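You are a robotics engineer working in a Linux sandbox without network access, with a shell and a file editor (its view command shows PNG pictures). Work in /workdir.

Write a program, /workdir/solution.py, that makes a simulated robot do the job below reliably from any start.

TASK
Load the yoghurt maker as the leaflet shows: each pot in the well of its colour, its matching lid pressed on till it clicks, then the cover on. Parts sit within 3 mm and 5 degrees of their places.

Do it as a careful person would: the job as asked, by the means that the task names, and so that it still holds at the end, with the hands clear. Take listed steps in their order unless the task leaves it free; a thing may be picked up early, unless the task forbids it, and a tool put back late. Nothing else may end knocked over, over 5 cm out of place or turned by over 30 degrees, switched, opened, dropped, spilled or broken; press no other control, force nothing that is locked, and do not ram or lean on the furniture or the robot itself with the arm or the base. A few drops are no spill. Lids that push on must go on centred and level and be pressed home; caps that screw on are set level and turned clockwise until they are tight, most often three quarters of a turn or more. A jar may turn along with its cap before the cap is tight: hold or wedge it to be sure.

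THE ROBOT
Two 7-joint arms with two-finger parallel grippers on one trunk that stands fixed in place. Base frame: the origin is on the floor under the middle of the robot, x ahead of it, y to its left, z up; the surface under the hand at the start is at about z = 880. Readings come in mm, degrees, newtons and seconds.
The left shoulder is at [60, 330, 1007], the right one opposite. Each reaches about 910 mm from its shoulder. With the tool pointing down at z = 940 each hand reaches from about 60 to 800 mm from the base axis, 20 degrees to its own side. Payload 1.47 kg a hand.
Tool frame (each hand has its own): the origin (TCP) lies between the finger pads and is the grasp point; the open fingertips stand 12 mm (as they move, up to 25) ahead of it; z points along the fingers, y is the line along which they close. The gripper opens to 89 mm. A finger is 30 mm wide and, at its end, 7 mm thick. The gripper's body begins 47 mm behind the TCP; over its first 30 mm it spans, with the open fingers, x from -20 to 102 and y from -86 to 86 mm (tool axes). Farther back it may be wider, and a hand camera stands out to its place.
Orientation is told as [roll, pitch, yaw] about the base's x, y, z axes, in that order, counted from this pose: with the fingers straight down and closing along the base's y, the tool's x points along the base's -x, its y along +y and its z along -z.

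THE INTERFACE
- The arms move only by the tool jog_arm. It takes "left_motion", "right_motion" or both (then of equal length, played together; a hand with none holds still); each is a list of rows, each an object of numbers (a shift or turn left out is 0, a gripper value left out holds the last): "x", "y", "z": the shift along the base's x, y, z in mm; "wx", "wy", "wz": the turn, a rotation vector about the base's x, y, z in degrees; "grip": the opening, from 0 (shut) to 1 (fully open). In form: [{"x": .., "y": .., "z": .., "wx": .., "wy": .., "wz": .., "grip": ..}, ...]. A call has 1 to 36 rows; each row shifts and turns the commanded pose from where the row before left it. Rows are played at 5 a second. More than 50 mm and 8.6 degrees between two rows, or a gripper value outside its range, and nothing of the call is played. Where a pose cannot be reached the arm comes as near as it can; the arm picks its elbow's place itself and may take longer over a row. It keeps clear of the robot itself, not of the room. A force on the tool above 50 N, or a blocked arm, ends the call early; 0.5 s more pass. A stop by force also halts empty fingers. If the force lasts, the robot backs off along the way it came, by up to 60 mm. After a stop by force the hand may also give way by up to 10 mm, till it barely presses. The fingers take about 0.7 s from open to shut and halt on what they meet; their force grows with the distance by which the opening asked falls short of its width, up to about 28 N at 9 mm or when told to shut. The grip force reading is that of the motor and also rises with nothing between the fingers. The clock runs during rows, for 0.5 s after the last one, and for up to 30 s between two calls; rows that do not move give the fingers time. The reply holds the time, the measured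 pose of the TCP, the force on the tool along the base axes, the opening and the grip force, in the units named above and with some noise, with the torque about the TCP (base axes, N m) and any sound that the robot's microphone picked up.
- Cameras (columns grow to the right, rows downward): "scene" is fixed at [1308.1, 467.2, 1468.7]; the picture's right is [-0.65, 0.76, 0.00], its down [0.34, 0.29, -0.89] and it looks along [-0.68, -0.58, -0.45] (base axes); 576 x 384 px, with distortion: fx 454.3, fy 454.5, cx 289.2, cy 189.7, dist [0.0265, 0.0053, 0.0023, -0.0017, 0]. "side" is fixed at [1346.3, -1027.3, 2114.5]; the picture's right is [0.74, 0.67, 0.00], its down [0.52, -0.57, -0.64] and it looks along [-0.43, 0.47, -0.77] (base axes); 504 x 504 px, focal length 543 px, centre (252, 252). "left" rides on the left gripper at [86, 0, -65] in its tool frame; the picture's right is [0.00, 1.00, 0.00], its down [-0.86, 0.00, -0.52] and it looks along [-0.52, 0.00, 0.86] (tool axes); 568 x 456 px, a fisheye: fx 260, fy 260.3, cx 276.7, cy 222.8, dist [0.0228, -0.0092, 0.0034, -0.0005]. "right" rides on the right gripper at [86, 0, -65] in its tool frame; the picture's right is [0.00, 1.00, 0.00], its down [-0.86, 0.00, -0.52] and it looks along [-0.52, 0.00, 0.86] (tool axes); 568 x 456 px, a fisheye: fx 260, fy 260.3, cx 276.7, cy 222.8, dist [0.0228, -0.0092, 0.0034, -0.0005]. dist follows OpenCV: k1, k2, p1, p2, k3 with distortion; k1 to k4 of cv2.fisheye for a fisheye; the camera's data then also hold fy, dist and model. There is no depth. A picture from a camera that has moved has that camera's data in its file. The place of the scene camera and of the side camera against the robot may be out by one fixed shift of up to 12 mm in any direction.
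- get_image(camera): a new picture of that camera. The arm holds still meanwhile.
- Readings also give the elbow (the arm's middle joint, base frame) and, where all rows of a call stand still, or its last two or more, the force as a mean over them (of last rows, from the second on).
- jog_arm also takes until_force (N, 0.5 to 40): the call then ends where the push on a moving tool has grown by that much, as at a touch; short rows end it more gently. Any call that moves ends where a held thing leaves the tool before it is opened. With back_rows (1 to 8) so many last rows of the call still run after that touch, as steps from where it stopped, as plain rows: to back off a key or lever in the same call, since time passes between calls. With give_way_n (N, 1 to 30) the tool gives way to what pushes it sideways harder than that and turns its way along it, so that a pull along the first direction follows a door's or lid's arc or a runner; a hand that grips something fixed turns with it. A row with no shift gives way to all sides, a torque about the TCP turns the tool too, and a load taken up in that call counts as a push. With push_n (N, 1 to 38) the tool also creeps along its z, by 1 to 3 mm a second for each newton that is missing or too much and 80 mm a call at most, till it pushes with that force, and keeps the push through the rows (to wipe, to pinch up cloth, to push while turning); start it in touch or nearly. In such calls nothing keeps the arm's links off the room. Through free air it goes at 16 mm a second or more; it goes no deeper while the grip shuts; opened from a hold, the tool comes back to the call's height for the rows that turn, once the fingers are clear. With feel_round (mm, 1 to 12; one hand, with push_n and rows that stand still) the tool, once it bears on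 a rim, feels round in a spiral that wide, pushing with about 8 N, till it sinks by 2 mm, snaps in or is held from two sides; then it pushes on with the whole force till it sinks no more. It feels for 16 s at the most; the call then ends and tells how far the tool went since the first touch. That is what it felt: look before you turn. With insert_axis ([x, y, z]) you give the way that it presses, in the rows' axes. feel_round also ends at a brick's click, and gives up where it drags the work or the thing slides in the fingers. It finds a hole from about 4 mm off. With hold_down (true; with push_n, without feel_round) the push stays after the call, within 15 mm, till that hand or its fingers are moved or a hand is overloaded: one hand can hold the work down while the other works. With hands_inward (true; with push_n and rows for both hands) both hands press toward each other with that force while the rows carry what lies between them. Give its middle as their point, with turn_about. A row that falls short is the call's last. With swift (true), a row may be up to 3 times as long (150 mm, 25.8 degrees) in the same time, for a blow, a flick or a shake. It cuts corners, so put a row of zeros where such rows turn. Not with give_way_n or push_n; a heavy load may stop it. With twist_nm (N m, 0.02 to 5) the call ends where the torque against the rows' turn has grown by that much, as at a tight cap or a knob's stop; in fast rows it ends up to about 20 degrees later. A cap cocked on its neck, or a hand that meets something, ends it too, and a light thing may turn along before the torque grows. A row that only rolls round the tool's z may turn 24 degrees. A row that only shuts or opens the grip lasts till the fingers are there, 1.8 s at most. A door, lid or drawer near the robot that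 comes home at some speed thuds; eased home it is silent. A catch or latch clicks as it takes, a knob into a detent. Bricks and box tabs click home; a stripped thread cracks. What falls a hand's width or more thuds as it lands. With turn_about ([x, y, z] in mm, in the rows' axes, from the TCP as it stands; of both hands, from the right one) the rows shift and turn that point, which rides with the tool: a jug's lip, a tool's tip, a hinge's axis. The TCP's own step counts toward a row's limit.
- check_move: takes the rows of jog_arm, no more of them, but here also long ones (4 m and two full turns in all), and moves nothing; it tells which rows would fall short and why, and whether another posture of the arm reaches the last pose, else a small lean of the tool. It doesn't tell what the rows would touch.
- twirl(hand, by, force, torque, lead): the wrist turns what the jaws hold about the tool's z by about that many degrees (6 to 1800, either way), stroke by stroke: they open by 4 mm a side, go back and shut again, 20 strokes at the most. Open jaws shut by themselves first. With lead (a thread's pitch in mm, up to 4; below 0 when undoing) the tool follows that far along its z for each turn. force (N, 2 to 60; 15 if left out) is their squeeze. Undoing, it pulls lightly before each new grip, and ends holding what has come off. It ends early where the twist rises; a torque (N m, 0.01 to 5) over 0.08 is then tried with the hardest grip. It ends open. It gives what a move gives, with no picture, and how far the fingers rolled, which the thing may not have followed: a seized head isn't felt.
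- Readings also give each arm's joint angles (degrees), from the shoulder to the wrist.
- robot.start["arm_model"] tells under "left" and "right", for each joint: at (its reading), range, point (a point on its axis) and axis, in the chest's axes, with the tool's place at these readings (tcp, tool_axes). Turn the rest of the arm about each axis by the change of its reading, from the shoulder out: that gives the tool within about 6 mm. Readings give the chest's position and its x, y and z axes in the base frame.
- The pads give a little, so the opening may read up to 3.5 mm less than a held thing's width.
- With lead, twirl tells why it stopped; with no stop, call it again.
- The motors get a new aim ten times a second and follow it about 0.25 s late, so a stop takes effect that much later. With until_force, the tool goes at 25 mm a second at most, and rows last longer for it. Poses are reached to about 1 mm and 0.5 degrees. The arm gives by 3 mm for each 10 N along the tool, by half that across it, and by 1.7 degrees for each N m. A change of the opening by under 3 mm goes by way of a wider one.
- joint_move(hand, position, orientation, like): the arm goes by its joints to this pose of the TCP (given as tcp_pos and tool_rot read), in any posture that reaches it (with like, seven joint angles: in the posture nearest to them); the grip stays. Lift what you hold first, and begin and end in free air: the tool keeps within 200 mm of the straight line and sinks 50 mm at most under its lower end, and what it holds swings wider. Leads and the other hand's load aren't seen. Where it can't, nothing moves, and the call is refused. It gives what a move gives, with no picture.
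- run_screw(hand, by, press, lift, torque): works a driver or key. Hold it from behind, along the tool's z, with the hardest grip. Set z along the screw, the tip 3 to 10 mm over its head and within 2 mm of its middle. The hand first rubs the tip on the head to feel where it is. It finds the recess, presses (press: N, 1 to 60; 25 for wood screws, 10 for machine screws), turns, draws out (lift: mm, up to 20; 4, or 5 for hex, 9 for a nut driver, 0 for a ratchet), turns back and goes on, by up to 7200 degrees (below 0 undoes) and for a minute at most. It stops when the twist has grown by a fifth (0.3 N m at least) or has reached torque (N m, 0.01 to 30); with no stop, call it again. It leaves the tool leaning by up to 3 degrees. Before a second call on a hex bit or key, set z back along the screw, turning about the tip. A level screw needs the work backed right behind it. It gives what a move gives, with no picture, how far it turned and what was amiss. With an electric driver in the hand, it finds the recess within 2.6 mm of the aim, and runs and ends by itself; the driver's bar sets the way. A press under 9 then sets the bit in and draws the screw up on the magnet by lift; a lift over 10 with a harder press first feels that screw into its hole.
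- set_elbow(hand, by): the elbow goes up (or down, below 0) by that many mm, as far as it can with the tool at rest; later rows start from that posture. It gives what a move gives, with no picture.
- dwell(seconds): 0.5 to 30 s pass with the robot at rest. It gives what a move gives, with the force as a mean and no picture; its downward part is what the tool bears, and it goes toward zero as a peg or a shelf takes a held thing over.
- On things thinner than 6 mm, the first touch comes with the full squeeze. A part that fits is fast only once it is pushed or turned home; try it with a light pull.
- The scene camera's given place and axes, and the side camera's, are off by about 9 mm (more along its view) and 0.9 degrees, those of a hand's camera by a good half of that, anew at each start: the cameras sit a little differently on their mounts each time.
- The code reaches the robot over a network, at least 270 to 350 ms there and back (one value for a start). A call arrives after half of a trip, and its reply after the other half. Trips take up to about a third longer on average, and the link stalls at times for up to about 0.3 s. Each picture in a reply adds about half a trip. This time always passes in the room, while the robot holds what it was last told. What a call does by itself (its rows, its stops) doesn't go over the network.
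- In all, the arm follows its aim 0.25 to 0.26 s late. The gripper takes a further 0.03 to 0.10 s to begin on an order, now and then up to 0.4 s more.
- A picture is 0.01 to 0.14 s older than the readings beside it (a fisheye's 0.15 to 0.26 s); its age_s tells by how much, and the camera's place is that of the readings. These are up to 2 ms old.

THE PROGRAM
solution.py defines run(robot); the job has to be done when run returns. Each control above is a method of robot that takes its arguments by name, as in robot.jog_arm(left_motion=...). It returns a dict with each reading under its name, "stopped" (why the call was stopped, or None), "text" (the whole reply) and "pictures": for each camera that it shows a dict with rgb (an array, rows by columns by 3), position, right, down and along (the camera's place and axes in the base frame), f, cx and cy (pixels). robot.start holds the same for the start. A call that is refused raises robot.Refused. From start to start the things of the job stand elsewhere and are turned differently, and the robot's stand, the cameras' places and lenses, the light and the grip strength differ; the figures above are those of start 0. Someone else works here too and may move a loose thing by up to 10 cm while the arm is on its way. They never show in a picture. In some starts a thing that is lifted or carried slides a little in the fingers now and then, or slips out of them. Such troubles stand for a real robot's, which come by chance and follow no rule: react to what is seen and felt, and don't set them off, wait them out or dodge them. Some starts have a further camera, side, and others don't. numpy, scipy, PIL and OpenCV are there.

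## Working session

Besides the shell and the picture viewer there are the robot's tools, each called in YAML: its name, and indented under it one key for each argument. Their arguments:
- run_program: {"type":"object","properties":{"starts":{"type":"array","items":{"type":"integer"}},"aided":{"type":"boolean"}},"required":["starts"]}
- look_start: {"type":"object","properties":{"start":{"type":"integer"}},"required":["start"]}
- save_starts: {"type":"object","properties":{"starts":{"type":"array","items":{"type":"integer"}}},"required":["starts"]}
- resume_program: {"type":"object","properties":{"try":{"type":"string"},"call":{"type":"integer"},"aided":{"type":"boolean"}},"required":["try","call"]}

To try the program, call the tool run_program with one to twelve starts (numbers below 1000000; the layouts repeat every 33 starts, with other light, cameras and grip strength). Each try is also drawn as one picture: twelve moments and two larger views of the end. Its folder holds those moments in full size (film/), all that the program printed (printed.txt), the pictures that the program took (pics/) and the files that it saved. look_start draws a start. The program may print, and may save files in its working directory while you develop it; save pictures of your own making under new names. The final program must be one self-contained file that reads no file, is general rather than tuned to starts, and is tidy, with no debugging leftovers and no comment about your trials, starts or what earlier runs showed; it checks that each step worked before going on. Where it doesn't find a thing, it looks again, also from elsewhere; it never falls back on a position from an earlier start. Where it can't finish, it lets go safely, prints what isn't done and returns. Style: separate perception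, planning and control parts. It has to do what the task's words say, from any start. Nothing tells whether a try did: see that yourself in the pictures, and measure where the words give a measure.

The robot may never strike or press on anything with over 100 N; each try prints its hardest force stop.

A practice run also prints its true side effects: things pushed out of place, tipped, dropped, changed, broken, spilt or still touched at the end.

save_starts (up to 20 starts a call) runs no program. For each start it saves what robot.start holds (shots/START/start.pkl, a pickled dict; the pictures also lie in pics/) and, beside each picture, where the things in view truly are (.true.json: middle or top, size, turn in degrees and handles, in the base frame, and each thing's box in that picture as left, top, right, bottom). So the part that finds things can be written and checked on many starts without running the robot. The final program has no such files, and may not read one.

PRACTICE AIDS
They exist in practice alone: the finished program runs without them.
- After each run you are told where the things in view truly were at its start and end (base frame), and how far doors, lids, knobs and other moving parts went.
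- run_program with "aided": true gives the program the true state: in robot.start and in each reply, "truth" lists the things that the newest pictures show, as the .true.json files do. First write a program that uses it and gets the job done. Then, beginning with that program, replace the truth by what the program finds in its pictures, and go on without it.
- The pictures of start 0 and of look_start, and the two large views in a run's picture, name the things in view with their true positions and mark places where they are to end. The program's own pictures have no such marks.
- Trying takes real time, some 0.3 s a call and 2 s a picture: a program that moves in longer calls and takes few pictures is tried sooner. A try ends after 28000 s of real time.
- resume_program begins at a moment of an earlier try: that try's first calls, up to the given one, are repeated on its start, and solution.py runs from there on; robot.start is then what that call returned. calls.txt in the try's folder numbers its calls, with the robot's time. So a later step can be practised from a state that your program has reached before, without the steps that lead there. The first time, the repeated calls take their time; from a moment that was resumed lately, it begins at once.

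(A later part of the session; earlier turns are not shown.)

run_program:
  starts: [80,81,82,83,84,85,86,87,88,89]

```text
start 80: the program ran to its end; ended at 757 s after 350 calls; force stops 0; side effects: none; picture: runs/017_start80/film.png
truly, at the start (base frame, mm): yoghurt maker middle [585.0, -304.0, 905.0], turned -92.0 degrees; plain yoghurt pot middle [697.0, -11.0, 925.0], turned -92.0 degrees; strawberry yoghurt pot middle [610.0, 75.0, 925.0], turned -65.0 degrees; lemon yoghurt pot middle [697.0, 161.0, 925.0], turned -110.0 degrees; pistachio yoghurt pot middle [607.0, 189.0, 925.0], turned -178.0 degrees; blueberry yoghurt pot middle [697.0, -97.0, 925.0], turned -83.0 degrees; chocolate yoghurt pot middle [347.0, 18.0, 916.0], turned 71.0 degrees; yoghurt maker cover middle [547.0, -552.0, 927.0], turned 84.0 degrees; white pot lid middle [477.0, 161.0, 897.0], turned -97.0 degrees; red pot lid middle [523.0, -97.0, 897.0], turned 90.0 degrees; yellow pot lid middle [610.0, -97.0, 897.0], turned 90.0 degrees; green pot lid middle [523.0, 75.0, 897.0], turned 90.0 degrees; blue pot lid middle [610.0, -11.0, 897.0], turned 90.0 degrees; brown pot lid middle [395.0, -184.0, 888.0], turned -173.0 degrees; lever middle [662.0, 320.0, 1069.0], turned to 0.1 degrees (shut 0.0, open 85.0); yoghurt pot board middle [610.0, 32.0, 884.0], turned -90.0 degrees
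truly, at the end (base frame, mm): yoghurt maker middle [585.0, -304.0, 905.0], turned -92.0 degrees; plain yoghurt pot middle [586.0, -375.0, 940.0], turned 172.0 degrees; strawberry yoghurt pot middle [650.0, -343.0, 940.0], turned -124.0 degrees; lemon yoghurt pot middle [651.0, -271.0, 940.0], turned 153.0 degrees; pistachio yoghurt pot middle [590.0, -232.0, 940.0], turned 48.0 degrees; blueberry yoghurt pot middle [527.0, -266.0, 940.0], turned -170.0 degrees; chocolate yoghurt pot middle [523.0, -338.0, 940.0], turned 10.0 degrees; yoghurt maker cover middle [588.0, -305.0, 971.0], turned 111.0 degrees; white pot lid middle [586.0, -375.0, 973.0], turned 99.0 degrees; red pot lid middle [650.0, -343.0, 973.0], turned -32.0 degrees; yellow pot lid middle [651.0, -271.0, 973.0], turned 75.0 degrees; green pot lid middle [590.0, -232.0, 973.0], turned -85.0 degrees; blue pot lid middle [527.0, -266.0, 973.0], turned -13.0 degrees; brown pot lid middle [523.0, -338.0, 973.0], turned 150.0 degrees; nut bowl middle [520.0, 460.0, 901.0], turned 90.0 degrees; lever middle [662.0, 320.0, 1069.0], turned to 0.1 degrees (shut 0.0, open 85.0)
truly, parts that move: lever turns from 0 (shut) to 85 (open) degrees: 0.1 at the start, 0.1 to 0.1 on the way, 0.1 at the end; vent key slides from 0 (shut) to 2 (open) mm: -0 at the start, -0 to -0 on the way, -0 at the end; second upper bench drawer from the left slides from 0 (shut) to 405 (open) mm: 0 at the start, 0 to 0 on the way, 0 at the end; sandwich press switch turns from -7 (shut) to 7 (open) degrees: -7 at the start, -7 to -7 on the way, -7 at the end; first upper bench drawer from the left slides from 0 (shut) to 405 (open) mm: 0 at the start, 0 to 0 on the way, 0 at the end; switch turns from -7 (shut) to 7 (open) degrees: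 -7 at the start, -7 to -7 on the way, -7 at the end; reamer turns from 0 (shut) to 90 (open) degrees: 0 at the start, 0 to 0 on the way, 0 at the end; third upper bench drawer from the left slides from 0 (shut) to 405 (open) mm: 0 at the start, 0 to 0 on the way, 0 at the end
yellow pot: the fingers did not get round it; looking again
yellow pot: it slipped out of the fingers; looking again
The yoghurt maker is loaded and covered.

start 81: the program ran to its end; ended at 758 s after 348 calls; force stops 0; side effects: none; picture: runs/017_start81/film.png
truly, at the start (base frame, mm): yoghurt maker middle [605.0, -230.0, 905.0], turned -90.0 degrees; plain yoghurt pot middle [697.0, 39.0, 925.0], turned -92.0 degrees; strawberry yoghurt pot middle [610.0, 125.0, 925.0], turned -65.0 degrees; lemon yoghurt pot middle [697.0, 211.0, 925.0], turned -110.0 degrees; pistachio yoghurt pot middle [610.0, 211.0, 925.0], turned -74.0 degrees; blueberry yoghurt pot middle [414.0, 3.0, 916.0], turned -150.0 degrees; chocolate yoghurt pot middle [697.0, 125.0, 925.0], turned -101.0 degrees; yoghurt maker cover middle [604.0, -474.0, 927.0], turned -86.0 degrees; white pot lid middle [516.0, 242.0, 897.0], turned 93.0 degrees; red pot lid middle [593.0, -68.0, 897.0], turned -23.0 degrees; yellow pot lid middle [615.0, 28.0, 897.0], turned -23.0 degrees; green pot lid middle [523.0, 125.0, 897.0], turned 90.0 degrees; blue pot lid middle [405.0, 182.0, 888.0], turned -81.0 degrees; brown pot lid middle [523.0, 39.0, 897.0], turned 90.0 degrees; vent key middle [608.0, 605.0, 982.0], slid to -0.0 (shut 0.0, open 2.0); walnut middle [507.0, 502.0, 903.0], turned -54.0 degrees
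truly, at the end (base frame, mm): yoghurt maker middle [605.0, -230.0, 905.0], turned -90.0 degrees; plain yoghurt pot middle [609.0, -302.0, 940.0], turned 112.0 degrees; strawberry yoghurt pot middle [671.0, -266.0, 940.0], turned -176.0 degrees; lemon yoghurt pot middle [671.0, -193.0, 940.0], turned 156.0 degrees; pistachio yoghurt pot middle [609.0, -157.0, 940.0], turned 167.0 degrees; blueberry yoghurt pot middle [545.0, -193.0, 940.0], turned 98.0 degrees; chocolate yoghurt pot middle [546.0, -266.0, 940.0], turned 158.0 degrees; yoghurt maker cover middle [609.0, -231.0, 971.0], turned -60.0 degrees; white pot lid middle [609.0, -302.0, 973.0], turned 176.0 degrees; red pot lid middle [671.0, -266.0, 973.0], turned -102.0 degrees; yellow pot lid middle [671.0, -193.0, 973.0], turned -61.0 degrees; green pot lid middle [609.0, -157.0, 973.0], turned 71.0 degrees; blue pot lid middle [545.0, -193.0, 973.0], turned 154.0 degrees; brown pot lid middle [546.0, -266.0, 973.0], turned 41.0 degrees; walnut middle [507.0, 502.0, 903.0], turned -54.0 degrees; nut bowl middle [520.0, 510.0, 901.0], turned 90.0 degrees
truly, parts that move: vent key slides from 0 (shut) to 2 (open) mm: -0 at the start, -0 to -0 on the way, -0 at the end; switch turns from -7 (shut) to 7 (open) degrees: -7 at the start, -7 to -7 on the way, -7 at the end; lever turns from 0 (shut) to 85 (open) degrees: 0.1 at the start, 0.1 to 0.1 on the way, 0.1 at the end; sandwich press switch turns from -7 (shut) to 7 (open) degrees: -7 at the start, -7 to -7 on the way, -7 at the end; second upper bench drawer from the left slides from 0 (shut) to 405 (open) mm: 0 at the start, 0 to 0 on the way, 0 at the end; reamer turns from 0 (shut) to 90 (open) degrees: 0 at the start, 0 to 0 on the way, 0 at the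 end; second lower bench drawer from the left slides from 0 (shut) to 405 (open) mm: 0 at the start, 0 to 0 on the way, 0 at the end; third upper bench drawer from the left slides from 0 (shut) to 405 (open) mm: 0 at the start, 0 to 0 on the way, 0 at the end
The yoghurt maker is loaded and covered.

start 82: the program ran to its end; ended at 635 s after 295 calls; force stops 0; side effects: none; picture: runs/017_start82/film.png
truly, at the start (base frame, mm): yoghurt maker middle [612.0, -230.0, 905.0], turned -89.0 degrees; plain yoghurt pot middle [697.0, 39.0, 925.0], turned -92.0 degrees; strawberry yoghurt pot middle [380.0, 163.0, 916.0], turned -25.0 degrees; lemon yoghurt pot middle [697.0, 211.0, 925.0], turned -110.0 degrees; pistachio yoghurt pot middle [600.0, 132.0, 925.0], turned 107.0 degrees; blueberry yoghurt pot middle [697.0, -47.0, 925.0], turned -83.0 degrees; chocolate yoghurt pot middle [352.0, 26.0, 916.0], turned -59.0 degrees; yoghurt maker cover middle [525.0, -480.0, 927.0], turned -178.0 degrees; white pot lid middle [523.0, 211.0, 897.0], turned 90.0 degrees; red pot lid middle [426.0, -100.0, 888.0], turned -133.0 degrees; yellow pot lid middle [610.0, -47.0, 897.0], turned 90.0 degrees; green pot lid middle [610.0, 237.0, 897.0], turned -93.0 degrees; blue pot lid middle [610.0, 39.0, 897.0], turned 90.0 degrees; brown pot lid middle [523.0, 39.0, 897.0], turned 90.0 degrees; yoghurt pot board middle [610.0, 82.0, 884.0], turned -90.0 degrees; lever middle [662.0, 370.0, 1069.0], turned to 0.1 degrees (shut 0.0, open 85.0)
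truly, at the end (base frame, mm): yoghurt maker middle [612.0, -230.0, 905.0], turned -89.0 degrees; plain yoghurt pot middle [616.0, -301.0, 940.0], turned 7.0 degrees; strawberry yoghurt pot middle [678.0, -265.0, 940.0], turned -89.0 degrees; lemon yoghurt pot middle [677.0, -193.0, 940.0], turned 160.0 degrees; pistachio yoghurt pot middle [613.0, -158.0, 940.0], turned -139.0 degrees; blueberry yoghurt pot middle [552.0, -194.0, 940.0], turned 175.0 degrees; chocolate yoghurt pot middle [553.0, -266.0, 940.0], turned -116.0 degrees; yoghurt maker cover middle [615.0, -229.0, 971.0], turned -150.0 degrees; white pot lid middle [616.0, -301.0, 973.0], turned 68.0 degrees; red pot lid middle [678.0, -265.0, 973.0], turned 129.0 degrees; yellow pot lid middle [677.0, -193.0, 973.0], turned 81.0 degrees; green pot lid middle [613.0, -158.0, 973.0], turned 153.0 degrees; blue pot lid middle [552.0, -194.0, 973.0], turned -12.0 degrees; brown pot lid middle [553.0, -266.0, 973.0], turned 44.0 degrees; walnut middle [508.0, 502.0, 903.0], turned -54.0 degrees; nut bowl middle [520.0, 510.0, 901.0], turned 90.0 degrees
truly, parts that move: lever turns from 0 (shut) to 85 (open) degrees: 0.1 at the start, 0.1 to 0.1 on the way, 0.1 at the end; switch turns from -7 (shut) to 7 (open) degrees: -7 at the start, -7 to -7 on the way, -7 at the end; sandwich press switch turns from -7 (shut) to 7 (open) degrees: -7 at the start, -7 to -7 on the way, -7 at the end; second upper bench drawer from the left slides from 0 (shut) to 405 (open) mm: 0 at the start, 0 to 0 on the way, 0 at the end; reamer turns from 0 (shut) to 90 (open) degrees: 0 at the start, 0 to 0 on the way, 0 at the end; third upper bench drawer from the left slides from 0 (shut) to 405 (open) mm: 0 at the start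, 0 to 0 on the way, 0 at the end
The yoghurt maker is loaded and covered.

start 83: the program ran to its end; ended at 656 s after 308 calls; force stops 0; side effects: none; picture: runs/017_start83/film.png
truly, at the start (base frame, mm): yoghurt maker middle [605.0, -230.0, 905.0], turned -90.0 degrees; plain yoghurt pot middle [428.0, -219.0, 916.0], turned 69.0 degrees; strawberry yoghurt pot middle [610.0, 125.0, 925.0], turned -65.0 degrees; lemon yoghurt pot middle [610.0, 219.0, 925.0], turned -132.0 degrees; pistachio yoghurt pot middle [504.0, 224.0, 925.0], turned 100.0 degrees; blueberry yoghurt pot middle [697.0, -47.0, 925.0], turned -83.0 degrees; chocolate yoghurt pot middle [697.0, 125.0, 925.0], turned -101.0 degrees; yoghurt maker cover middle [473.0, -482.0, 927.0], turned -87.0 degrees; white pot lid middle [501.0, 34.0, 897.0], turned 94.0 degrees; red pot lid middle [523.0, -47.0, 897.0], turned 90.0 degrees; yellow pot lid middle [602.0, -66.0, 897.0], turned 94.0 degrees; green pot lid middle [523.0, 125.0, 897.0], turned 90.0 degrees; blue pot lid middle [610.0, 39.0, 897.0], turned 90.0 degrees; brown pot lid middle [360.0, 26.0, 888.0], turned -118.0 degrees; lever middle [662.0, 370.0, 1069.0], turned to 0.1 degrees (shut 0.0, open 85.0); yoghurt pot board middle [610.0, 82.0, 884.0], turned -90.0 degrees
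truly, at the end (base frame, mm): yoghurt maker middle [605.0, -230.0, 905.0], turned -90.0 degrees; plain yoghurt pot middle [608.0, -301.0, 940.0], turned -14.0 degrees; strawberry yoghurt pot middle [671.0, -265.0, 940.0], turned -148.0 degrees; lemon yoghurt pot middle [670.0, -194.0, 940.0], turned 123.0 degrees; pistachio yoghurt pot middle [608.0, -157.0, 940.0], turned -19.0 degrees; blueberry yoghurt pot middle [546.0, -193.0, 940.0], turned -94.0 degrees; chocolate yoghurt pot middle [545.0, -265.0, 940.0], turned 174.0 degrees; yoghurt maker cover middle [609.0, -231.0, 971.0], turned -56.0 degrees; white pot lid middle [608.0, -301.0, 973.0], turned -72.0 degrees; red pot lid middle [671.0, -265.0, 973.0], turned 4.0 degrees; yellow pot lid middle [670.0, -194.0, 973.0], turned 98.0 degrees; green pot lid middle [608.0, -157.0, 973.0], turned 72.0 degrees; blue pot lid middle [546.0, -193.0, 973.0], turned -11.0 degrees; brown pot lid middle [545.0, -265.0, 973.0], turned -172.0 degrees; nut bowl middle [520.0, 510.0, 901.0], turned 90.0 degrees; lever middle [662.0, 370.0, 1069.0], turned to 0.1 degrees (shut 0.0, open 85.0)
truly, parts that move: lever turns from 0 (shut) to 85 (open) degrees: 0.1 at the start, 0.1 to 0.1 on the way, 0.1 at the end; switch turns from -7 (shut) to 7 (open) degrees: -7 at the start, -7 to -7 on the way, -7 at the end; second upper bench drawer from the left slides from 0 (shut) to 405 (open) mm: 0 at the start, 0 to 0 on the way, 0 at the end; sandwich press switch turns from -7 (shut) to 7 (open) degrees: -7 at the start, -7 to -7 on the way, -7 at the end; reamer turns from 0 (shut) to 90 (open) degrees: 0 at the start, 0 to 0 on the way, 0 at the end; third upper bench drawer from the left slides from 0 (shut) to 405 (open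) mm: 0 at the start, 0 to 0 on the way, 0 at the end
The yoghurt maker is loaded and covered.

start 84: the program ran to its end; ended at 1113 s after 456 calls; force stops 0; side effects: none; picture: runs/017_start84/film.png
truly, at the start (base frame, mm): yoghurt maker middle [605.0, -230.0, 905.0], turned -90.0 degrees; plain yoghurt pot middle [697.0, 39.0, 925.0], turned -92.0 degrees; strawberry yoghurt pot middle [656.0, 212.0, 925.0], turned -130.0 degrees; lemon yoghurt pot middle [367.0, 141.0, 916.0], turned 23.0 degrees; pistachio yoghurt pot middle [395.0, 240.0, 916.0], turned -44.0 degrees; blueberry yoghurt pot middle [697.0, -47.0, 925.0], turned -83.0 degrees; chocolate yoghurt pot middle [697.0, 116.0, 925.0], turned 96.0 degrees; yoghurt maker cover middle [606.0, -497.0, 927.0], turned -90.0 degrees; white pot lid middle [523.0, 211.0, 897.0], turned 90.0 degrees; red pot lid middle [481.0, -69.0, 895.0], turned 10.0 degrees; yellow pot lid middle [573.0, -50.0, 897.0], turned 2.0 degrees; green pot lid middle [523.0, 125.0, 897.0], turned 90.0 degrees; blue pot lid middle [611.0, 91.0, 897.0], turned -158.0 degrees; brown pot lid middle [379.0, 32.0, 888.0], turned 108.0 degrees; yoghurt pot board middle [610.0, 82.0, 884.0], turned -90.0 degrees; lever middle [662.0, 370.0, 1069.0], turned to 0.1 degrees (shut 0.0, open 85.0)
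truly, at the end (base frame, mm): yoghurt maker middle [605.0, -230.0, 905.0], turned -90.0 degrees; plain yoghurt pot middle [608.0, -301.0, 940.0], turned 18.0 degrees; strawberry yoghurt pot middle [671.0, -265.0, 940.0], turned 112.0 degrees; lemon yoghurt pot middle [671.0, -194.0, 940.0], turned -21.0 degrees; pistachio yoghurt pot middle [609.0, -158.0, 940.0], turned -102.0 degrees; blueberry yoghurt pot middle [546.0, -193.0, 940.0], turned 167.0 degrees; chocolate yoghurt pot middle [546.0, -265.0, 940.0], turned -124.0 degrees; yoghurt maker cover middle [608.0, -231.0, 971.0], turned -63.0 degrees; white pot lid middle [608.0, -301.0, 973.0], turned 65.0 degrees; red pot lid middle [671.0, -265.0, 973.0], turned -112.0 degrees; yellow pot lid middle [671.0, -194.0, 973.0], turned -37.0 degrees; green pot lid middle [609.0, -158.0, 973.0], turned 65.0 degrees; blue pot lid middle [546.0, -193.0, 973.0], turned 117.0 degrees; brown pot lid middle [546.0, -265.0, 973.0], turned 49.0 degrees; nut bowl middle [520.0, 510.0, 901.0], turned 90.0 degrees; lever middle [662.0, 370.0, 1069.0], turned to 0.1 degrees (shut 0.0, open 85.0)
truly, parts that move: lever turns from 0 (shut) to 85 (open) degrees: 0.1 at the start, 0.1 to 0.1 on the way, 0.1 at the end; switch turns from -7 (shut) to 7 (open) degrees: -7 at the start, -7 to -7 on the way, -7 at the end; second upper bench drawer from the left slides from 0 (shut) to 405 (open) mm: 0 at the start, 0 to 0 on the way, 0 at the end; sandwich press switch turns from -7 (shut) to 7 (open) degrees: -7 at the start, -7 to -7 on the way, -7 at the end; third upper bench drawer from the left slides from 0 (shut) to 405 (open) mm: 0 at the start, 0 to 0 on the way, 0 at the end
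brown pot: it slipped out of the fingers; looking again
brown pot: it is not where it was; looking again
The yoghurt maker is loaded and covered.

start 85: the program ran to its end; ended at 657 s after 310 calls; force stops 0; side effects: none; picture: runs/017_start85/film.png
truly, at the start (base frame, mm): yoghurt maker middle [605.0, -280.0, 905.0], turned -90.0 degrees; plain yoghurt pot middle [697.0, -11.0, 925.0], turned -92.0 degrees; strawberry yoghurt pot middle [604.0, 169.0, 925.0], turned -23.0 degrees; lemon yoghurt pot middle [697.0, 161.0, 925.0], turned -110.0 degrees; pistachio yoghurt pot middle [397.0, 83.0, 916.0], turned -35.0 degrees; blueberry yoghurt pot middle [685.0, -86.0, 925.0], turned 5.0 degrees; chocolate yoghurt pot middle [697.0, 75.0, 925.0], turned -101.0 degrees; yoghurt maker cover middle [602.0, -543.0, 927.0], turned -104.0 degrees; white pot lid middle [499.0, 188.0, 897.0], turned -44.0 degrees; red pot lid middle [496.0, -115.0, 897.0], turned 63.0 degrees; yellow pot lid middle [390.0, -4.0, 888.0], turned 178.0 degrees; green pot lid middle [521.0, 100.0, 897.0], turned -85.0 degrees; blue pot lid middle [588.0, -124.0, 897.0], turned -86.0 degrees; brown pot lid middle [594.0, -20.0, 897.0], turned 159.0 degrees; lever middle [662.0, 320.0, 1069.0], turned to 0.1 degrees (shut 0.0, open 85.0); yoghurt pot board middle [610.0, 32.0, 884.0], turned -90.0 degrees
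truly, at the end (base frame, mm): yoghurt maker middle [605.0, -280.0, 905.0], turned -90.0 degrees; plain yoghurt pot middle [608.0, -352.0, 940.0], turned -69.0 degrees; strawberry yoghurt pot middle [671.0, -316.0, 940.0], turned -167.0 degrees; lemon yoghurt pot middle [670.0, -244.0, 940.0], turned 156.0 degrees; pistachio yoghurt pot middle [608.0, -208.0, 940.0], turned -73.0 degrees; blueberry yoghurt pot middle [546.0, -244.0, 940.0], turned -90.0 degrees; chocolate yoghurt pot middle [546.0, -316.0, 940.0], turned 172.0 degrees; yoghurt maker cover middle [609.0, -280.0, 971.0], turned -77.0 degrees; white pot lid middle [608.0, -352.0, 973.0], turned -163.0 degrees; red pot lid middle [671.0, -316.0, 973.0], turned -51.0 degrees; yellow pot lid middle [670.0, -244.0, 973.0], turned 126.0 degrees; green pot lid middle [608.0, -208.0, 973.0], turned -100.0 degrees; blue pot lid middle [546.0, -244.0, 973.0], turned -141.0 degrees; brown pot lid middle [546.0, -316.0, 973.0], turned 118.0 degrees; walnut middle [507.0, 452.0, 903.0], turned -54.0 degrees; nut bowl middle [520.0, 460.0, 901.0], turned 90.0 degrees
truly, parts that move: lever turns from 0 (shut) to 85 (open) degrees: 0.1 at the start, 0.1 to 0.1 on the way, 0.1 at the end; switch turns from -7 (shut) to 7 (open) degrees: -7 at the start, -7 to -7 on the way, -7 at the end; vent key slides from 0 (shut) to 2 (open) mm: -0 at the start, -0 to -0 on the way, -0 at the end; second upper bench drawer from the left slides from 0 (shut) to 405 (open) mm: 0 at the start, 0 to 0 on the way, 0 at the end; sandwich press switch turns from -7 (shut) to 7 (open) degrees: -7 at the start, -7 to -7 on the way, -7 at the end; reamer turns from 0 (shut) to 90 (open) degrees: 0 at the start, 0 to 0 on the way, 0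 at the end; third upper bench drawer from the left slides from 0 (shut) to 405 (open) mm: 0 at the start, 0 to 0 on the way, 0 at the end
The yoghurt maker is loaded and covered.

start 86: the program ran to its end; ended at 728 s after 348 calls; force stops 0; side effects: none; picture: runs/017_start86/film.png
truly, at the start (base frame, mm): yoghurt maker middle [612.0, -146.0, 905.0], turned 92.0 degrees; plain yoghurt pot middle [422.0, 119.0, 916.0], turned -2.0 degrees; strawberry yoghurt pot middle [358.0, 218.0, 916.0], turned -99.0 degrees; lemon yoghurt pot middle [697.0, 108.0, 925.0], turned 93.0 degrees; pistachio yoghurt pot middle [610.0, 311.0, 925.0], turned -74.0 degrees; blueberry yoghurt pot middle [602.0, 63.0, 925.0], turned -171.0 degrees; chocolate yoghurt pot middle [654.0, 219.0, 925.0], turned -77.0 degrees; yoghurt maker cover middle [576.0, -390.0, 927.0], turned 175.0 degrees; white pot lid middle [527.0, 324.0, 897.0], turned 8.0 degrees; red pot lid middle [523.0, 53.0, 897.0], turned 90.0 degrees; yellow pot lid middle [435.0, -92.0, 888.0], turned -144.0 degrees; green pot lid middle [562.0, 225.0, 897.0], turned 166.0 degrees; blue pot lid middle [610.0, 139.0, 897.0], turned 90.0 degrees; brown pot lid middle [523.0, 139.0, 897.0], turned 90.0 degrees; yoghurt pot board middle [610.0, 182.0, 884.0], turned -90.0 degrees
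truly, at the end (base frame, mm): yoghurt maker middle [612.0, -146.0, 905.0], turned 92.0 degrees; plain yoghurt pot middle [607.0, -74.0, 940.0], turned 42.0 degrees; strawberry yoghurt pot middle [545.0, -113.0, 940.0], turned -133.0 degrees; lemon yoghurt pot middle [549.0, -184.0, 940.0], turned 3.0 degrees; pistachio yoghurt pot middle [612.0, -217.0, 940.0], turned -166.0 degrees; blueberry yoghurt pot middle [673.0, -179.0, 940.0], turned 146.0 degrees; chocolate yoghurt pot middle [670.0, -108.0, 940.0], turned -153.0 degrees; yoghurt maker cover middle [610.0, -147.0, 971.0], turned -159.0 degrees; white pot lid middle [607.0, -74.0, 973.0], turned -74.0 degrees; red pot lid middle [545.0, -113.0, 973.0], turned -16.0 degrees; yellow pot lid middle [549.0, -184.0, 973.0], turned 176.0 degrees; green pot lid middle [612.0, -217.0, 973.0], turned -54.0 degrees; blue pot lid middle [673.0, -179.0, 973.0], turned 75.0 degrees; brown pot lid middle [670.0, -108.0, 973.0], turned 32.0 degrees; lever middle [662.0, 470.0, 1069.0], turned to 0.1 degrees (shut 0.0, open 85.0); nut bowl middle [520.0, 610.0, 901.0], turned 90.0 degrees
truly, parts that move: lever turns from 0 (shut) to 85 (open) degrees: 0.1 at the start, 0.1 to 0.1 on the way, 0.1 at the end; switch turns from -7 (shut) to 7 (open) degrees: -7 at the start, -7 to -7 on the way, -7 at the end; sandwich press switch turns from -7 (shut) to 7 (open) degrees: -7 at the start, -7 to -7 on the way, -7 at the end; second upper bench drawer from the left slides from 0 (shut) to 405 (open) mm: 0 at the start, 0 to 0 on the way, 0 at the end; third upper bench drawer from the left slides from 0 (shut) to 405 (open) mm: 0 at the start, 0 to 0 on the way, 0 at the end; reamer turns from 0 (shut) to 90 (open) degrees: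 0 at the start, 0 to 0 on the way, 0 at the end
white pot: the fingers did not get round it; looking again
The yoghurt maker is loaded and covered.

start 87: the program ran to its end; ended at 838 s after 386 calls; force stops 0; side effects: none; picture: runs/017_start87/film.png
truly, at the start (base frame, mm): yoghurt maker middle [598.0, -170.0, 905.0], turned -90.0 degrees; plain yoghurt pot middle [697.0, 89.0, 925.0], turned -92.0 degrees; strawberry yoghurt pot middle [610.0, 138.0, 925.0], turned 100.0 degrees; lemon yoghurt pot middle [697.0, 261.0, 925.0], turned -110.0 degrees; pistachio yoghurt pot middle [597.0, 289.0, 925.0], turned -176.0 degrees; blueberry yoghurt pot middle [697.0, 3.0, 925.0], turned -83.0 degrees; chocolate yoghurt pot middle [697.0, 175.0, 925.0], turned -101.0 degrees; yoghurt maker cover middle [587.0, -421.0, 927.0], turned -89.0 degrees; white pot lid middle [523.0, 261.0, 897.0], turned 90.0 degrees; red pot lid middle [412.0, -96.0, 888.0], turned 103.0 degrees; yellow pot lid middle [531.0, 3.0, 897.0], turned -154.0 degrees; green pot lid middle [379.0, 192.0, 888.0], turned 103.0 degrees; blue pot lid middle [409.0, 58.0, 888.0], turned 86.0 degrees; brown pot lid middle [432.0, 288.0, 888.0], turned -140.0 degrees; walnut middle [507.0, 552.0, 903.0], turned -54.0 degrees; vent key middle [608.0, 655.0, 982.0], slid to -0.0 (shut 0.0, open 2.0)
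truly, at the end (base frame, mm): yoghurt maker middle [598.0, -170.0, 905.0], turned -90.0 degrees; plain yoghurt pot middle [601.0, -242.0, 940.0], turned 17.0 degrees; strawberry yoghurt pot middle [662.0, -206.0, 940.0], turned 86.0 degrees; lemon yoghurt pot middle [663.0, -134.0, 940.0], turned 161.0 degrees; pistachio yoghurt pot middle [601.0, -98.0, 940.0], turned 110.0 degrees; blueberry yoghurt pot middle [539.0, -135.0, 940.0], turned -111.0 degrees; chocolate yoghurt pot middle [539.0, -206.0, 940.0], turned 173.0 degrees; yoghurt maker cover middle [601.0, -170.0, 971.0], turned -63.0 degrees; white pot lid middle [601.0, -242.0, 973.0], turned -149.0 degrees; red pot lid middle [662.0, -206.0, 973.0], turned -23.0 degrees; yellow pot lid middle [663.0, -134.0, 973.0], turned 167.0 degrees; green pot lid middle [601.0, -98.0, 973.0], turned 72.0 degrees; blue pot lid middle [539.0, -135.0, 973.0], turned -30.0 degrees; brown pot lid middle [539.0, -206.0, 973.0], turned -45.0 degrees; lever middle [662.0, 420.0, 1069.0], turned to 0.1 degrees (shut 0.0, open 85.0); walnut middle [507.0, 552.0, 903.0], turned -54.0 degrees
truly, parts that move: vent key slides from 0 (shut) to 2 (open) mm: -0 at the start, -0 to -0 on the way, -0 at the end; lever turns from 0 (shut) to 85 (open) degrees: 0.1 at the start, 0.1 to 0.1 on the way, 0.1 at the end; switch turns from -7 (shut) to 7 (open) degrees: -7 at the start, -7 to -7 on the way, -7 at the end; second upper bench drawer from the left slides from 0 (shut) to 405 (open) mm: 0 at the start, 0 to 0 on the way, 0 at the end; sandwich press switch turns from -7 (shut) to 7 (open) degrees: -7 at the start, -7 to -7 on the way, -7 at the end; third upper bench drawer from the left slides from 0 (shut) to 405 (open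) mm: 0 at the start, 0 to 0 on the way, 0 at the end; reamer turns from 0 (shut) to 90 (open) degrees: 0 at the start, 0 to 0 on the way, 0 at the end
red pot: it slipped out of the fingers; looking again
The yoghurt maker is loaded and covered.

start 88: the program ran to its end; ended at 667 s after 309 calls; force stops 0; side effects: none; picture: runs/017_start88/film.png
truly, at the start (base frame, mm): yoghurt maker middle [611.0, -284.0, 905.0], turned -90.0 degrees; plain yoghurt pot middle [697.0, -11.0, 925.0], turned -92.0 degrees; strawberry yoghurt pot middle [610.0, 75.0, 925.0], turned -65.0 degrees; lemon yoghurt pot middle [697.0, 161.0, 925.0], turned -110.0 degrees; pistachio yoghurt pot middle [595.0, 192.0, 925.0], turned 158.0 degrees; blueberry yoghurt pot middle [537.0, -44.0, 925.0], turned 91.0 degrees; chocolate yoghurt pot middle [697.0, 75.0, 925.0], turned -101.0 degrees; yoghurt maker cover middle [581.0, -538.0, 927.0], turned -90.0 degrees; white pot lid middle [468.0, 198.0, 893.0], turned -4.0 degrees; red pot lid middle [456.0, -9.0, 893.0], turned -79.0 degrees; yellow pot lid middle [610.0, -97.0, 897.0], turned 90.0 degrees; green pot lid middle [340.0, 58.0, 888.0], turned 102.0 degrees; blue pot lid middle [610.0, -11.0, 897.0], turned 90.0 degrees; brown pot lid middle [421.0, -212.0, 888.0], turned 19.0 degrees; lever middle [662.0, 320.0, 1069.0], turned to 0.1 degrees (shut 0.0, open 85.0); yoghurt pot board middle [610.0, 32.0, 884.0], turned -90.0 degrees
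truly, at the end (base frame, mm): yoghurt maker middle [611.0, -284.0, 905.0], turned -90.0 degrees; plain yoghurt pot middle [615.0, -355.0, 940.0], turned -74.0 degrees; strawberry yoghurt pot middle [677.0, -318.0, 940.0], turned -128.0 degrees; lemon yoghurt pot middle [677.0, -248.0, 940.0], turned 161.0 degrees; pistachio yoghurt pot middle [614.0, -212.0, 940.0], turned 35.0 degrees; blueberry yoghurt pot middle [552.0, -247.0, 940.0], turned -5.0 degrees; chocolate yoghurt pot middle [552.0, -320.0, 940.0], turned 179.0 degrees; yoghurt maker cover middle [615.0, -285.0, 971.0], turned -63.0 degrees; white pot lid middle [615.0, -355.0, 973.0], turned -123.0 degrees; red pot lid middle [677.0, -318.0, 973.0], turned 150.0 degrees; yellow pot lid middle [677.0, -248.0, 973.0], turned 77.0 degrees; green pot lid middle [614.0, -212.0, 973.0], turned 75.0 degrees; blue pot lid middle [552.0, -247.0, 973.0], turned -8.0 degrees; brown pot lid middle [552.0, -320.0, 973.0], turned -7.0 degrees; walnut middle [507.0, 452.0, 903.0], turned -54.0 degrees; nut bowl middle [520.0, 460.0, 901.0], turned 90.0 degrees
truly, parts that move: lever turns from 0 (shut) to 85 (open) degrees: 0.1 at the start, 0.1 to 0.1 on the way, 0.1 at the end; switch turns from -7 (shut) to 7 (open) degrees: -7 at the start, -7 to -7 on the way, -7 at the end; vent key slides from 0 (shut) to 2 (open) mm: -0 at the start, -0 to -0 on the way, -0 at the end; second upper bench drawer from the left slides from 0 (shut) to 405 (open) mm: 0 at the start, 0 to 0 on the way, 0 at the end; sandwich press switch turns from -7 (shut) to 7 (open) degrees: -7 at the start, -7 to -7 on the way, -7 at the end; reamer turns from 0 (shut) to 90 (open) degrees: 0 at the start, 0 to 0 on the way, 0 at the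 end; third upper bench drawer from the left slides from 0 (shut) to 405 (open) mm: 0 at the start, 0 to 0 on the way, 0 at the end
The yoghurt maker is loaded and covered.

start 89: the program ran to its end; ended at 710 s after 331 calls; force stops 0; side effects: none; picture: runs/017_start89/film.png
truly, at the start (base frame, mm): yoghurt maker middle [595.0, -135.0, 905.0], turned -92.0 degrees; plain yoghurt pot middle [695.0, 138.0, 925.0], turned -90.0 degrees; strawberry yoghurt pot middle [605.0, 221.0, 925.0], turned -63.0 degrees; lemon yoghurt pot middle [690.0, 310.0, 925.0], turned -108.0 degrees; pistachio yoghurt pot middle [568.0, 319.0, 925.0], turned -66.0 degrees; blueberry yoghurt pot middle [697.0, 52.0, 925.0], turned -81.0 degrees; chocolate yoghurt pot middle [692.0, 224.0, 925.0], turned -99.0 degrees; yoghurt maker cover middle [605.0, -385.0, 927.0], turned -97.0 degrees; white pot lid middle [371.0, 104.0, 888.0], turned -66.0 degrees; red pot lid middle [389.0, 272.0, 888.0], turned -25.0 degrees; yellow pot lid middle [616.0, 99.0, 897.0], turned 163.0 degrees; green pot lid middle [518.0, 219.0, 897.0], turned 92.0 degrees; blue pot lid middle [473.0, 50.0, 896.0], turned 82.0 degrees; brown pot lid middle [521.0, 133.0, 897.0], turned 92.0 degrees; yoghurt pot board middle [607.0, 178.0, 884.0], turned -88.0 degrees; lever middle [662.0, 470.0, 1069.0], turned to 0.1 degrees (shut 0.0, open 85.0)
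truly, at the end (base frame, mm): yoghurt maker middle [595.0, -135.0, 905.0], turned -92.0 degrees; plain yoghurt pot middle [597.0, -207.0, 940.0], turned 114.0 degrees; strawberry yoghurt pot middle [660.0, -172.0, 940.0], turned -81.0 degrees; lemon yoghurt pot middle [662.0, -101.0, 940.0], turned 175.0 degrees; pistachio yoghurt pot middle [600.0, -62.0, 940.0], turned -149.0 degrees; blueberry yoghurt pot middle [537.0, -98.0, 940.0], turned -89.0 degrees; chocolate yoghurt pot middle [535.0, -170.0, 940.0], turned -104.0 degrees; yoghurt maker cover middle [599.0, -134.0, 971.0], turned -71.0 degrees; white pot lid middle [597.0, -207.0, 973.0], turned -92.0 degrees; red pot lid middle [660.0, -172.0, 973.0], turned -177.0 degrees; yellow pot lid middle [662.0, -101.0, 973.0], turned 119.0 degrees; green pot lid middle [600.0, -62.0, 973.0], turned 59.0 degrees; blue pot lid middle [537.0, -98.0, 973.0], turned 124.0 degrees; brown pot lid middle [535.0, -170.0, 973.0], turned 35.0 degrees; lever middle [662.0, 470.0, 1069.0], turned to 0.1 degrees (shut 0.0, open 85.0); walnut middle [507.0, 602.0, 903.0], turned -54.0 degrees
truly, parts that move: lever turns from 0 (shut) to 85 (open) degrees: 0.1 at the start, 0.1 to 0.1 on the way, 0.1 at the end; switch turns from -7 (shut) to 7 (open) degrees: -7 at the start, -7 to -7 on the way, -7 at the end; second upper bench drawer from the left slides from 0 (shut) to 405 (open) mm: 0 at the start, 0 to 0 on the way, 0 at the end; sandwich press switch turns from -7 (shut) to 7 (open) degrees: -7 at the start, -7 to -7 on the way, -7 at the end; reamer turns from 0 (shut) to 90 (open) degrees: 0 at the start, 0 to 0 on the way, 0 at the end; third upper bench drawer from the left slides from 0 (shut) to 405 (open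) mm: 0 at the start, 0 to 0 on the way, 0 at the end
red pot: the fingers did not get round it; looking again
The yoghurt maker is loaded and covered.
```

View /workdir/runs/017_start80/film.png

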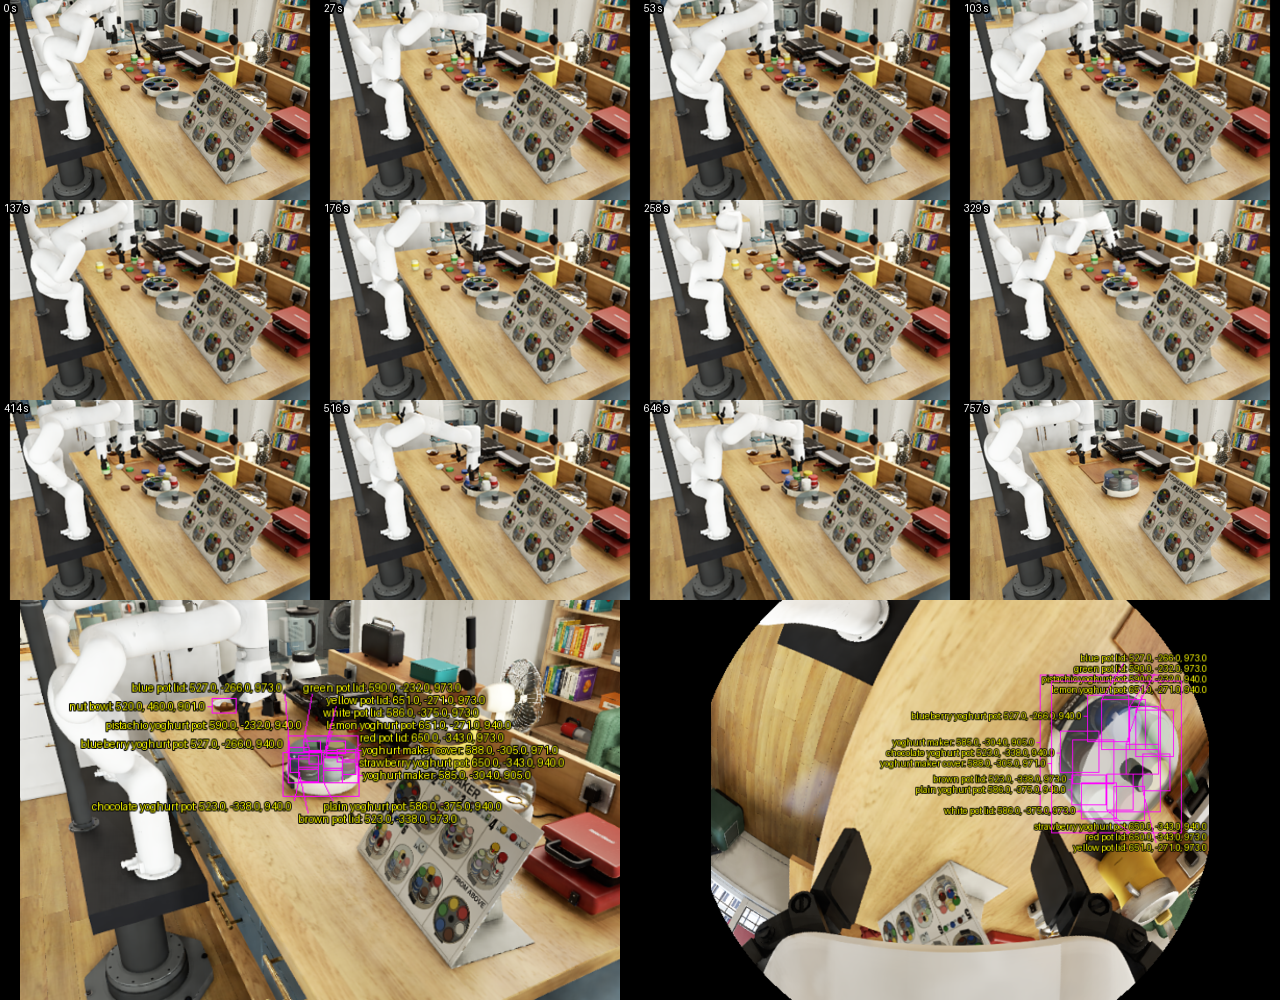

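```bash
cd /workdir/runs/017_start86 && ls && cat printed.txt && sed -n 1,5p calls.txt | cut -c1-250 && grep -n "grip" calls.txt | cut -c1-200 | head -20
```

```text
calls.txt
film
film.png
pics
printed.txt
solution.py
white pot: the fingers did not get round it; looking again
The yoghurt maker is loaded and covered.
1 1.4 s set_elbow
2 4.1 s jog_arm
3 6.7 s jog_arm
4 7.0 s get_image
5 8.6 s set_elbow
```

```bash
cd /workdir/runs && for s in 80 86 89; do echo == $s; awk '{printf "%s:%s:%s ", $1,$2,substr($4,1,3)}' 017_start$s/calls.txt | cut -c1-2300; echo; done; ls 017_start86/pics | head -8
```

```text
== 80
1:2.6:jog 2:3.9:set 3:6.6:jog 4:7.0:get 5:8.6:set 6:10.9:jog 7:11.2:get 8:12.6:set 9:14.7:jog 10:15.1:get 11:17.4:jog 12:17.7:get 13:20.1:jog 14:20.4:get 15:27.0:jog 16:27.4:get 17:31.4:jog 18:31.7:get 19:33.1:set 20:35.3:jog 21:35.7:get 22:39.7:jog 23:40.1:get 24:47.1:set 25:51.8:jog 26:52.4:get 27:54.3:set 28:56.4:jog 29:56.7:get 30:59.0:jog 31:59.4:get 32:61.7:jog 33:62.1:get 34:64.3:jog 35:64.7:get 36:67.3:jog 37:67.6:get 38:70.7:jog 39:71.1:get 40:102.4:set 41:105.7:jog 42:106.1:get 43:109.5:jog 44:112.6:jog 45:114.5:jog 46:116.8:jog 47:117.2:get 48:121.6:jog 49:121.9:get 50:127.1:jog 51:128.7:jog 52:130.0:jog 53:132.4:jog 54:132.9:get 55:137.1:jog 56:138.9:set 57:143.2:jog 58:143.6:get 59:147.4:jog 60:149.0:jog 61:150.9:jog 62:152.1:set 63:156.5:jog 64:156.9:get 65:159.3:jog 66:159.7:get 67:162.0:jog 68:162.3:get 69:164.7:jog 70:165.0:get 71:167.3:jog 72:167.7:get 73:170.8:jog 74:171.1:get 75:173.6:jog 76:174.1:get 77:175.4:set 78:177.7:jog 79:178.1:get 80:180.7:jog 81:181.0:get 82:183.3:jog 83:183.7:get 84:200.0:jog 85:200.4:get 86:204.0:jog 87:206.8:jog 88:208.6:jog 89:211.1:jog 90:215.6:jog 91:215.9:get 92:218.3:jog 93:218.7:get 94:220.9:jog 95:221.3:get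 96:223.6:jog 97:224.0:get 98:226.3:jog 99:226.8:get 100:229.9:jog 101:230.3:get 102:232.1:set 103:234.2:jog 104:234.6:get 105:236.8:jog 106:237.2:get 107:239.4:jog 108:239.8:get 109:242.0:jog 110:242.4:get 111:258.3:jog 112:258.6:get 113:262.4:jog 114:265.2:jog 115:267.2:jog 116:269.6:jog 117:270.0:get 118:271.7:set 119:277.2:jog 120:277.5:get 121:280.8:jog 122:282.2:jog 123:285.3:jog 124:286.6:jog 125:288.7:jog 126:289.0:get 127:293.7:jog 128:294.1:get 129:297.5:jog 130:300.4:jog 131:302.1:jog 132:304.5:jog 133:304.8:get 134:309.9:jog 135:310.4:get 136:313.6:jog 137:315.1:jog 138:318.2:jog 139:319.5:jog 140:321.6:jog 141:321.9:get 142:328.6:jog 143:329.0:get 144:332.4:jog 145:335.2:jog 146:337.2:jog 147:339.5:jog 148:339.8:get 149:344.4:jog 150:344.8:get 151:349.9:jog 152:351.8:jog 153:353.0:jog 154:355.5:jog 155:355.9:get 156:358.9:jog 157:359.3:get 158:363.1:jog 159:365.8:jog 160:367.6:jog 161:369.9:jog 162:370.2:get 163:375.1:jog 164:375.5:get 165:378.9:jog 166:380.3:jog 167:383.3:jog 168:384.6:jog 169:386.7:jog 170:387.1:get 171:391.3:set 172:394.1:jog 173:397.3:jog 174:397.7:get 175:401.1:jog 17

== 86
1:1.4:set 2:4.1:jog 3:6.7:jog 4:7.0:get 5:8.6:set 6:10.7:jog 7:11.0:get 8:12.3:set 9:14.4:jog 10:14.7:get 11:16.9:jog 12:17.2:get 13:19.4:jog 14:19.7:get 15:24.7:jog 16:25.0:get 17:28.8:jog 18:29.1:get 19:30.4:set 20:32.5:jog 21:32.8:get 22:36.8:jog 23:37.1:get 24:44.0:set 25:48.1:jog 26:48.5:get 27:49.9:set 28:52.0:jog 29:52.3:get 30:53.6:set 31:55.7:jog 32:56.0:get 33:58.2:jog 34:58.5:get 35:60.7:jog 36:61.0:get 37:63.1:jog 38:63.4:get 39:66.4:jog 40:66.7:get 41:100.4:jog 42:101.6:jog 43:103.2:set 44:107.4:jog 45:107.7:get 46:111.4:jog 47:113.4:jog 48:115.4:jog 49:119.4:jog 50:119.7:get 51:121.3:set 52:123.5:jog 53:123.7:get 54:125.0:set 55:127.0:jog 56:127.3:get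 57:129.5:jog 58:129.8:get 59:131.9:jog 60:132.2:get 61:135.2:jog 62:135.5:get 63:137.8:jog 64:138.1:get 65:139.4:set 66:141.4:jog 67:141.7:get 68:143.9:jog 69:144.2:get 70:146.3:jog 71:146.6:get 72:161.5:jog 73:161.8:get 74:165.3:jog 75:168.1:jog 76:169.8:jog 77:172.2:jog 78:172.4:get 79:176.8:jog 80:177.1:get 81:180.1:jog 82:181.5:jog 83:184.5:jog 84:185.7:jog 85:187.7:jog 86:188.0:get 87:191.9:jog 88:192.2:get 89:195.9:jog 90:198.7:jog 91:200.4:jog 92:202.8:jog 93:203.1:get 94:207.9:jog 95:208.2:get 96:211.3:jog 97:212.7:jog 98:215.8:jog 99:217.0:jog 100:219.0:jog 101:219.2:get 102:225.3:jog 103:229.1:jog 104:230.3:jog 105:230.6:get 106:233.9:jog 107:236.7:jog 108:238.3:jog 109:240.5:jog 110:240.8:get 111:246.4:jog 112:246.7:get 113:251.7:jog 114:253.8:jog 115:255.0:jog 116:257.4:jog 117:257.7:get 118:262.5:jog 119:265.6:jog 120:265.9:get 121:269.6:jog 122:272.4:jog 123:274.3:jog 124:276.7:jog 125:277.0:get 126:281.2:jog 127:281.5:get 128:284.6:jog 129:286.0:jog 130:289.0:jog 131:290.1:jog 132:292.1:jog 133:292.4:get 134:298.5:jog 135:299.8:set 136:303.0:jog 137:303.3:get 138:306.6:jog 139:309.3:jog 140:311.0:jog 141:313.2:jog 142:313.5:get 143:318.7:jog 144:319.0:get 145:324.1:jog 146:325.9:jog 147:327.1:jog 148:329.5:jog 149:329.7:get 150:334.4:jog 151:337.5:jog 152:337.8:get 153:341.6:jog 154:344.4:jog 155:346.3:jog 156:348.7:jog 157:349.0:get 158:353.7:jog 159:353.9:get 160:357.1:jog 161:358.5:jog 162:361.5:jog 163:362.7:jog 164:364.7:jog 165:365.0:get 166:368.9:jog 167:369.2:get 168:372.5:jog 169:375.3:jog 170:377.0:jog 171:379.2:jog 172:379.5:get 173:383.4:jog 174:383.7:get 175:386.9:jog 176

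== 89
1:1.3:set 2:4.0:jog 3:6.9:jog 4:7.2:get 5:9.6:jog 6:9.9:get 7:11.2:set 8:13.2:jog 9:13.7:get 10:16.2:jog 11:16.5:get 12:18.7:jog 13:19.0:get 14:24.8:jog 15:25.1:get 16:29.0:jog 17:29.3:get 18:30.6:set 19:32.9:jog 20:33.2:get 21:37.2:jog 22:37.5:get 23:44.5:set 24:48.8:jog 25:49.2:get 26:50.7:set 27:52.8:jog 28:53.2:get 29:54.5:set 30:56.5:jog 31:56.8:get 32:59.0:jog 33:59.3:get 34:61.8:jog 35:62.1:get 36:64.5:jog 37:64.8:get 38:67.9:jog 39:68.2:get 40:101.7:jog 41:102.0:get 42:105.2:jog 43:108.1:jog 44:109.9:jog 45:112.2:jog 46:112.7:get 47:118.3:jog 48:118.7:get 49:123.8:jog 50:125.7:jog 51:126.9:jog 52:129.4:jog 53:129.7:get 54:134.3:jog 55:136.2:set 56:139.6:jog 57:140.0:get 58:143.7:jog 59:146.5:jog 60:148.4:jog 61:150.9:jog 62:151.2:get 63:152.9:set 64:156.4:jog 65:156.7:get 66:160.0:jog 67:161.4:jog 68:164.4:jog 69:165.6:jog 70:167.7:jog 71:168.0:get 72:174.8:jog 73:176.2:set 74:179.4:jog 75:179.7:get 76:183.1:jog 77:185.9:jog 78:187.7:jog 79:189.9:jog 80:190.3:get 81:194.8:jog 82:195.2:get 83:200.3:jog 84:202.0:jog 85:203.3:jog 86:205.7:jog 87:206.1:get 88:211.2:jog 89:214.6:jog 90:214.9:get 91:218.6:jog 92:221.5:jog 93:223.1:jog 94:224.7:jog 95:227.2:jog 96:228.4:set 97:231.7:jog 98:232.1:get 99:234.3:jog 100:234.6:get 101:235.9:set 102:238.0:jog 103:238.3:get 104:240.5:jog 105:240.8:get 106:243.0:jog 107:243.3:get 108:246.3:jog 109:246.6:get 110:248.9:jog 111:249.2:get 112:251.4:jog 113:251.8:get 114:254.2:jog 115:254.5:get 116:256.7:jog 117:257.1:get 118:272.6:jog 119:273.0:get 120:276.5:jog 121:279.4:jog 122:281.4:jog 123:283.8:jog 124:284.2:get 125:286.2:set 126:290.1:jog 127:290.4:get 128:293.6:jog 129:295.1:jog 130:298.1:jog 131:299.4:jog 132:301.5:jog 133:301.9:get 134:309.0:jog 135:313.3:jog 136:313.6:get 137:316.9:jog 138:319.7:jog 139:322.2:jog 140:324.4:jog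 141:324.7:get 142:329.6:jog 143:330.0:get 144:335.1:jog 145:337.0:jog 146:338.2:jog 147:340.7:jog 148:341.0:get 149:346.4:jog 150:349.1:jog 151:349.4:get 152:353.1:jog 153:356.0:jog 154:357.7:jog 155:360.2:jog 156:360.5:get 157:365.0:jog 158:365.3:get 159:368.5:jog 160:370.0:jog 161:373.0:jog 162:374.2:jog 163:376.3:jog 164:376.6:get 165:380.9:jog 166:382.2:set 167:385.0:jog 168:385.4:get 169:388.6:jog 170:391.5:jog 171:393.2:jog 172:395.5:jog 173:395.8:get 174:400.4:jog 175:400.8:get 176

000_left.json
000_left.png
000_right.json
000_right.png
000_scene.json
000_scene.png
000_side.json
000_side.png
```

```bash
cd /workdir/runs && python3 - <<'E'
import glob,cv2,numpy as np,json
def pics(s): return sorted(glob.glob(f'017_start{s}/pics/*.png'))
def getn(s):
    return [int(l.split()[0]) for l in open(f'017_start{s}/calls.txt') if 'get_image' in l]
for s in (80,86,89): print([p.split('/')[-1] for p in pics(s)[:8]], len(pics(s)), len(getn(s)))
E
```

```text
['000_left.png', '000_right.png', '000_scene.png', '000_side.png', '005_right.png', '008_right.png', '012_right.png', '014_right.png'] 106 102
['000_left.png', '000_right.png', '000_scene.png', '000_side.png', '005_right.png', '008_right.png', '012_right.png', '014_right.png'] 100 96
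['000_left.png', '000_right.png', '000_scene.png', '000_side.png', '005_right.png', '007_right.png', '011_right.png', '013_right.png'] 95 91
```

```bash
cd /workdir/runs && python3 - <<'E'
import glob,cv2,numpy as np,json
rows=[]
for s,ns in ((80,(55,59,86)),(86,(46,74,79)),(89,(91,120,125))):
    ims=[]
    for n in ns:
        f=glob.glob(f'017_start{s}/pics/{n:03d}_*.png')[0]; im=cv2.imread(f)
        cv2.putText(im,f'{s} {f.split("/")[-1]}',(5,20),0,.6,(0,255,255),2); ims.append(im)
    rows.append(np.hstack(ims))
cv2.imwrite('/workdir/v/a.png',np.vstack(rows))
E
```

```text
Traceback (most recent call last):
  File "<stdin>", line 6, in <module>
IndexError: list index out of range
```

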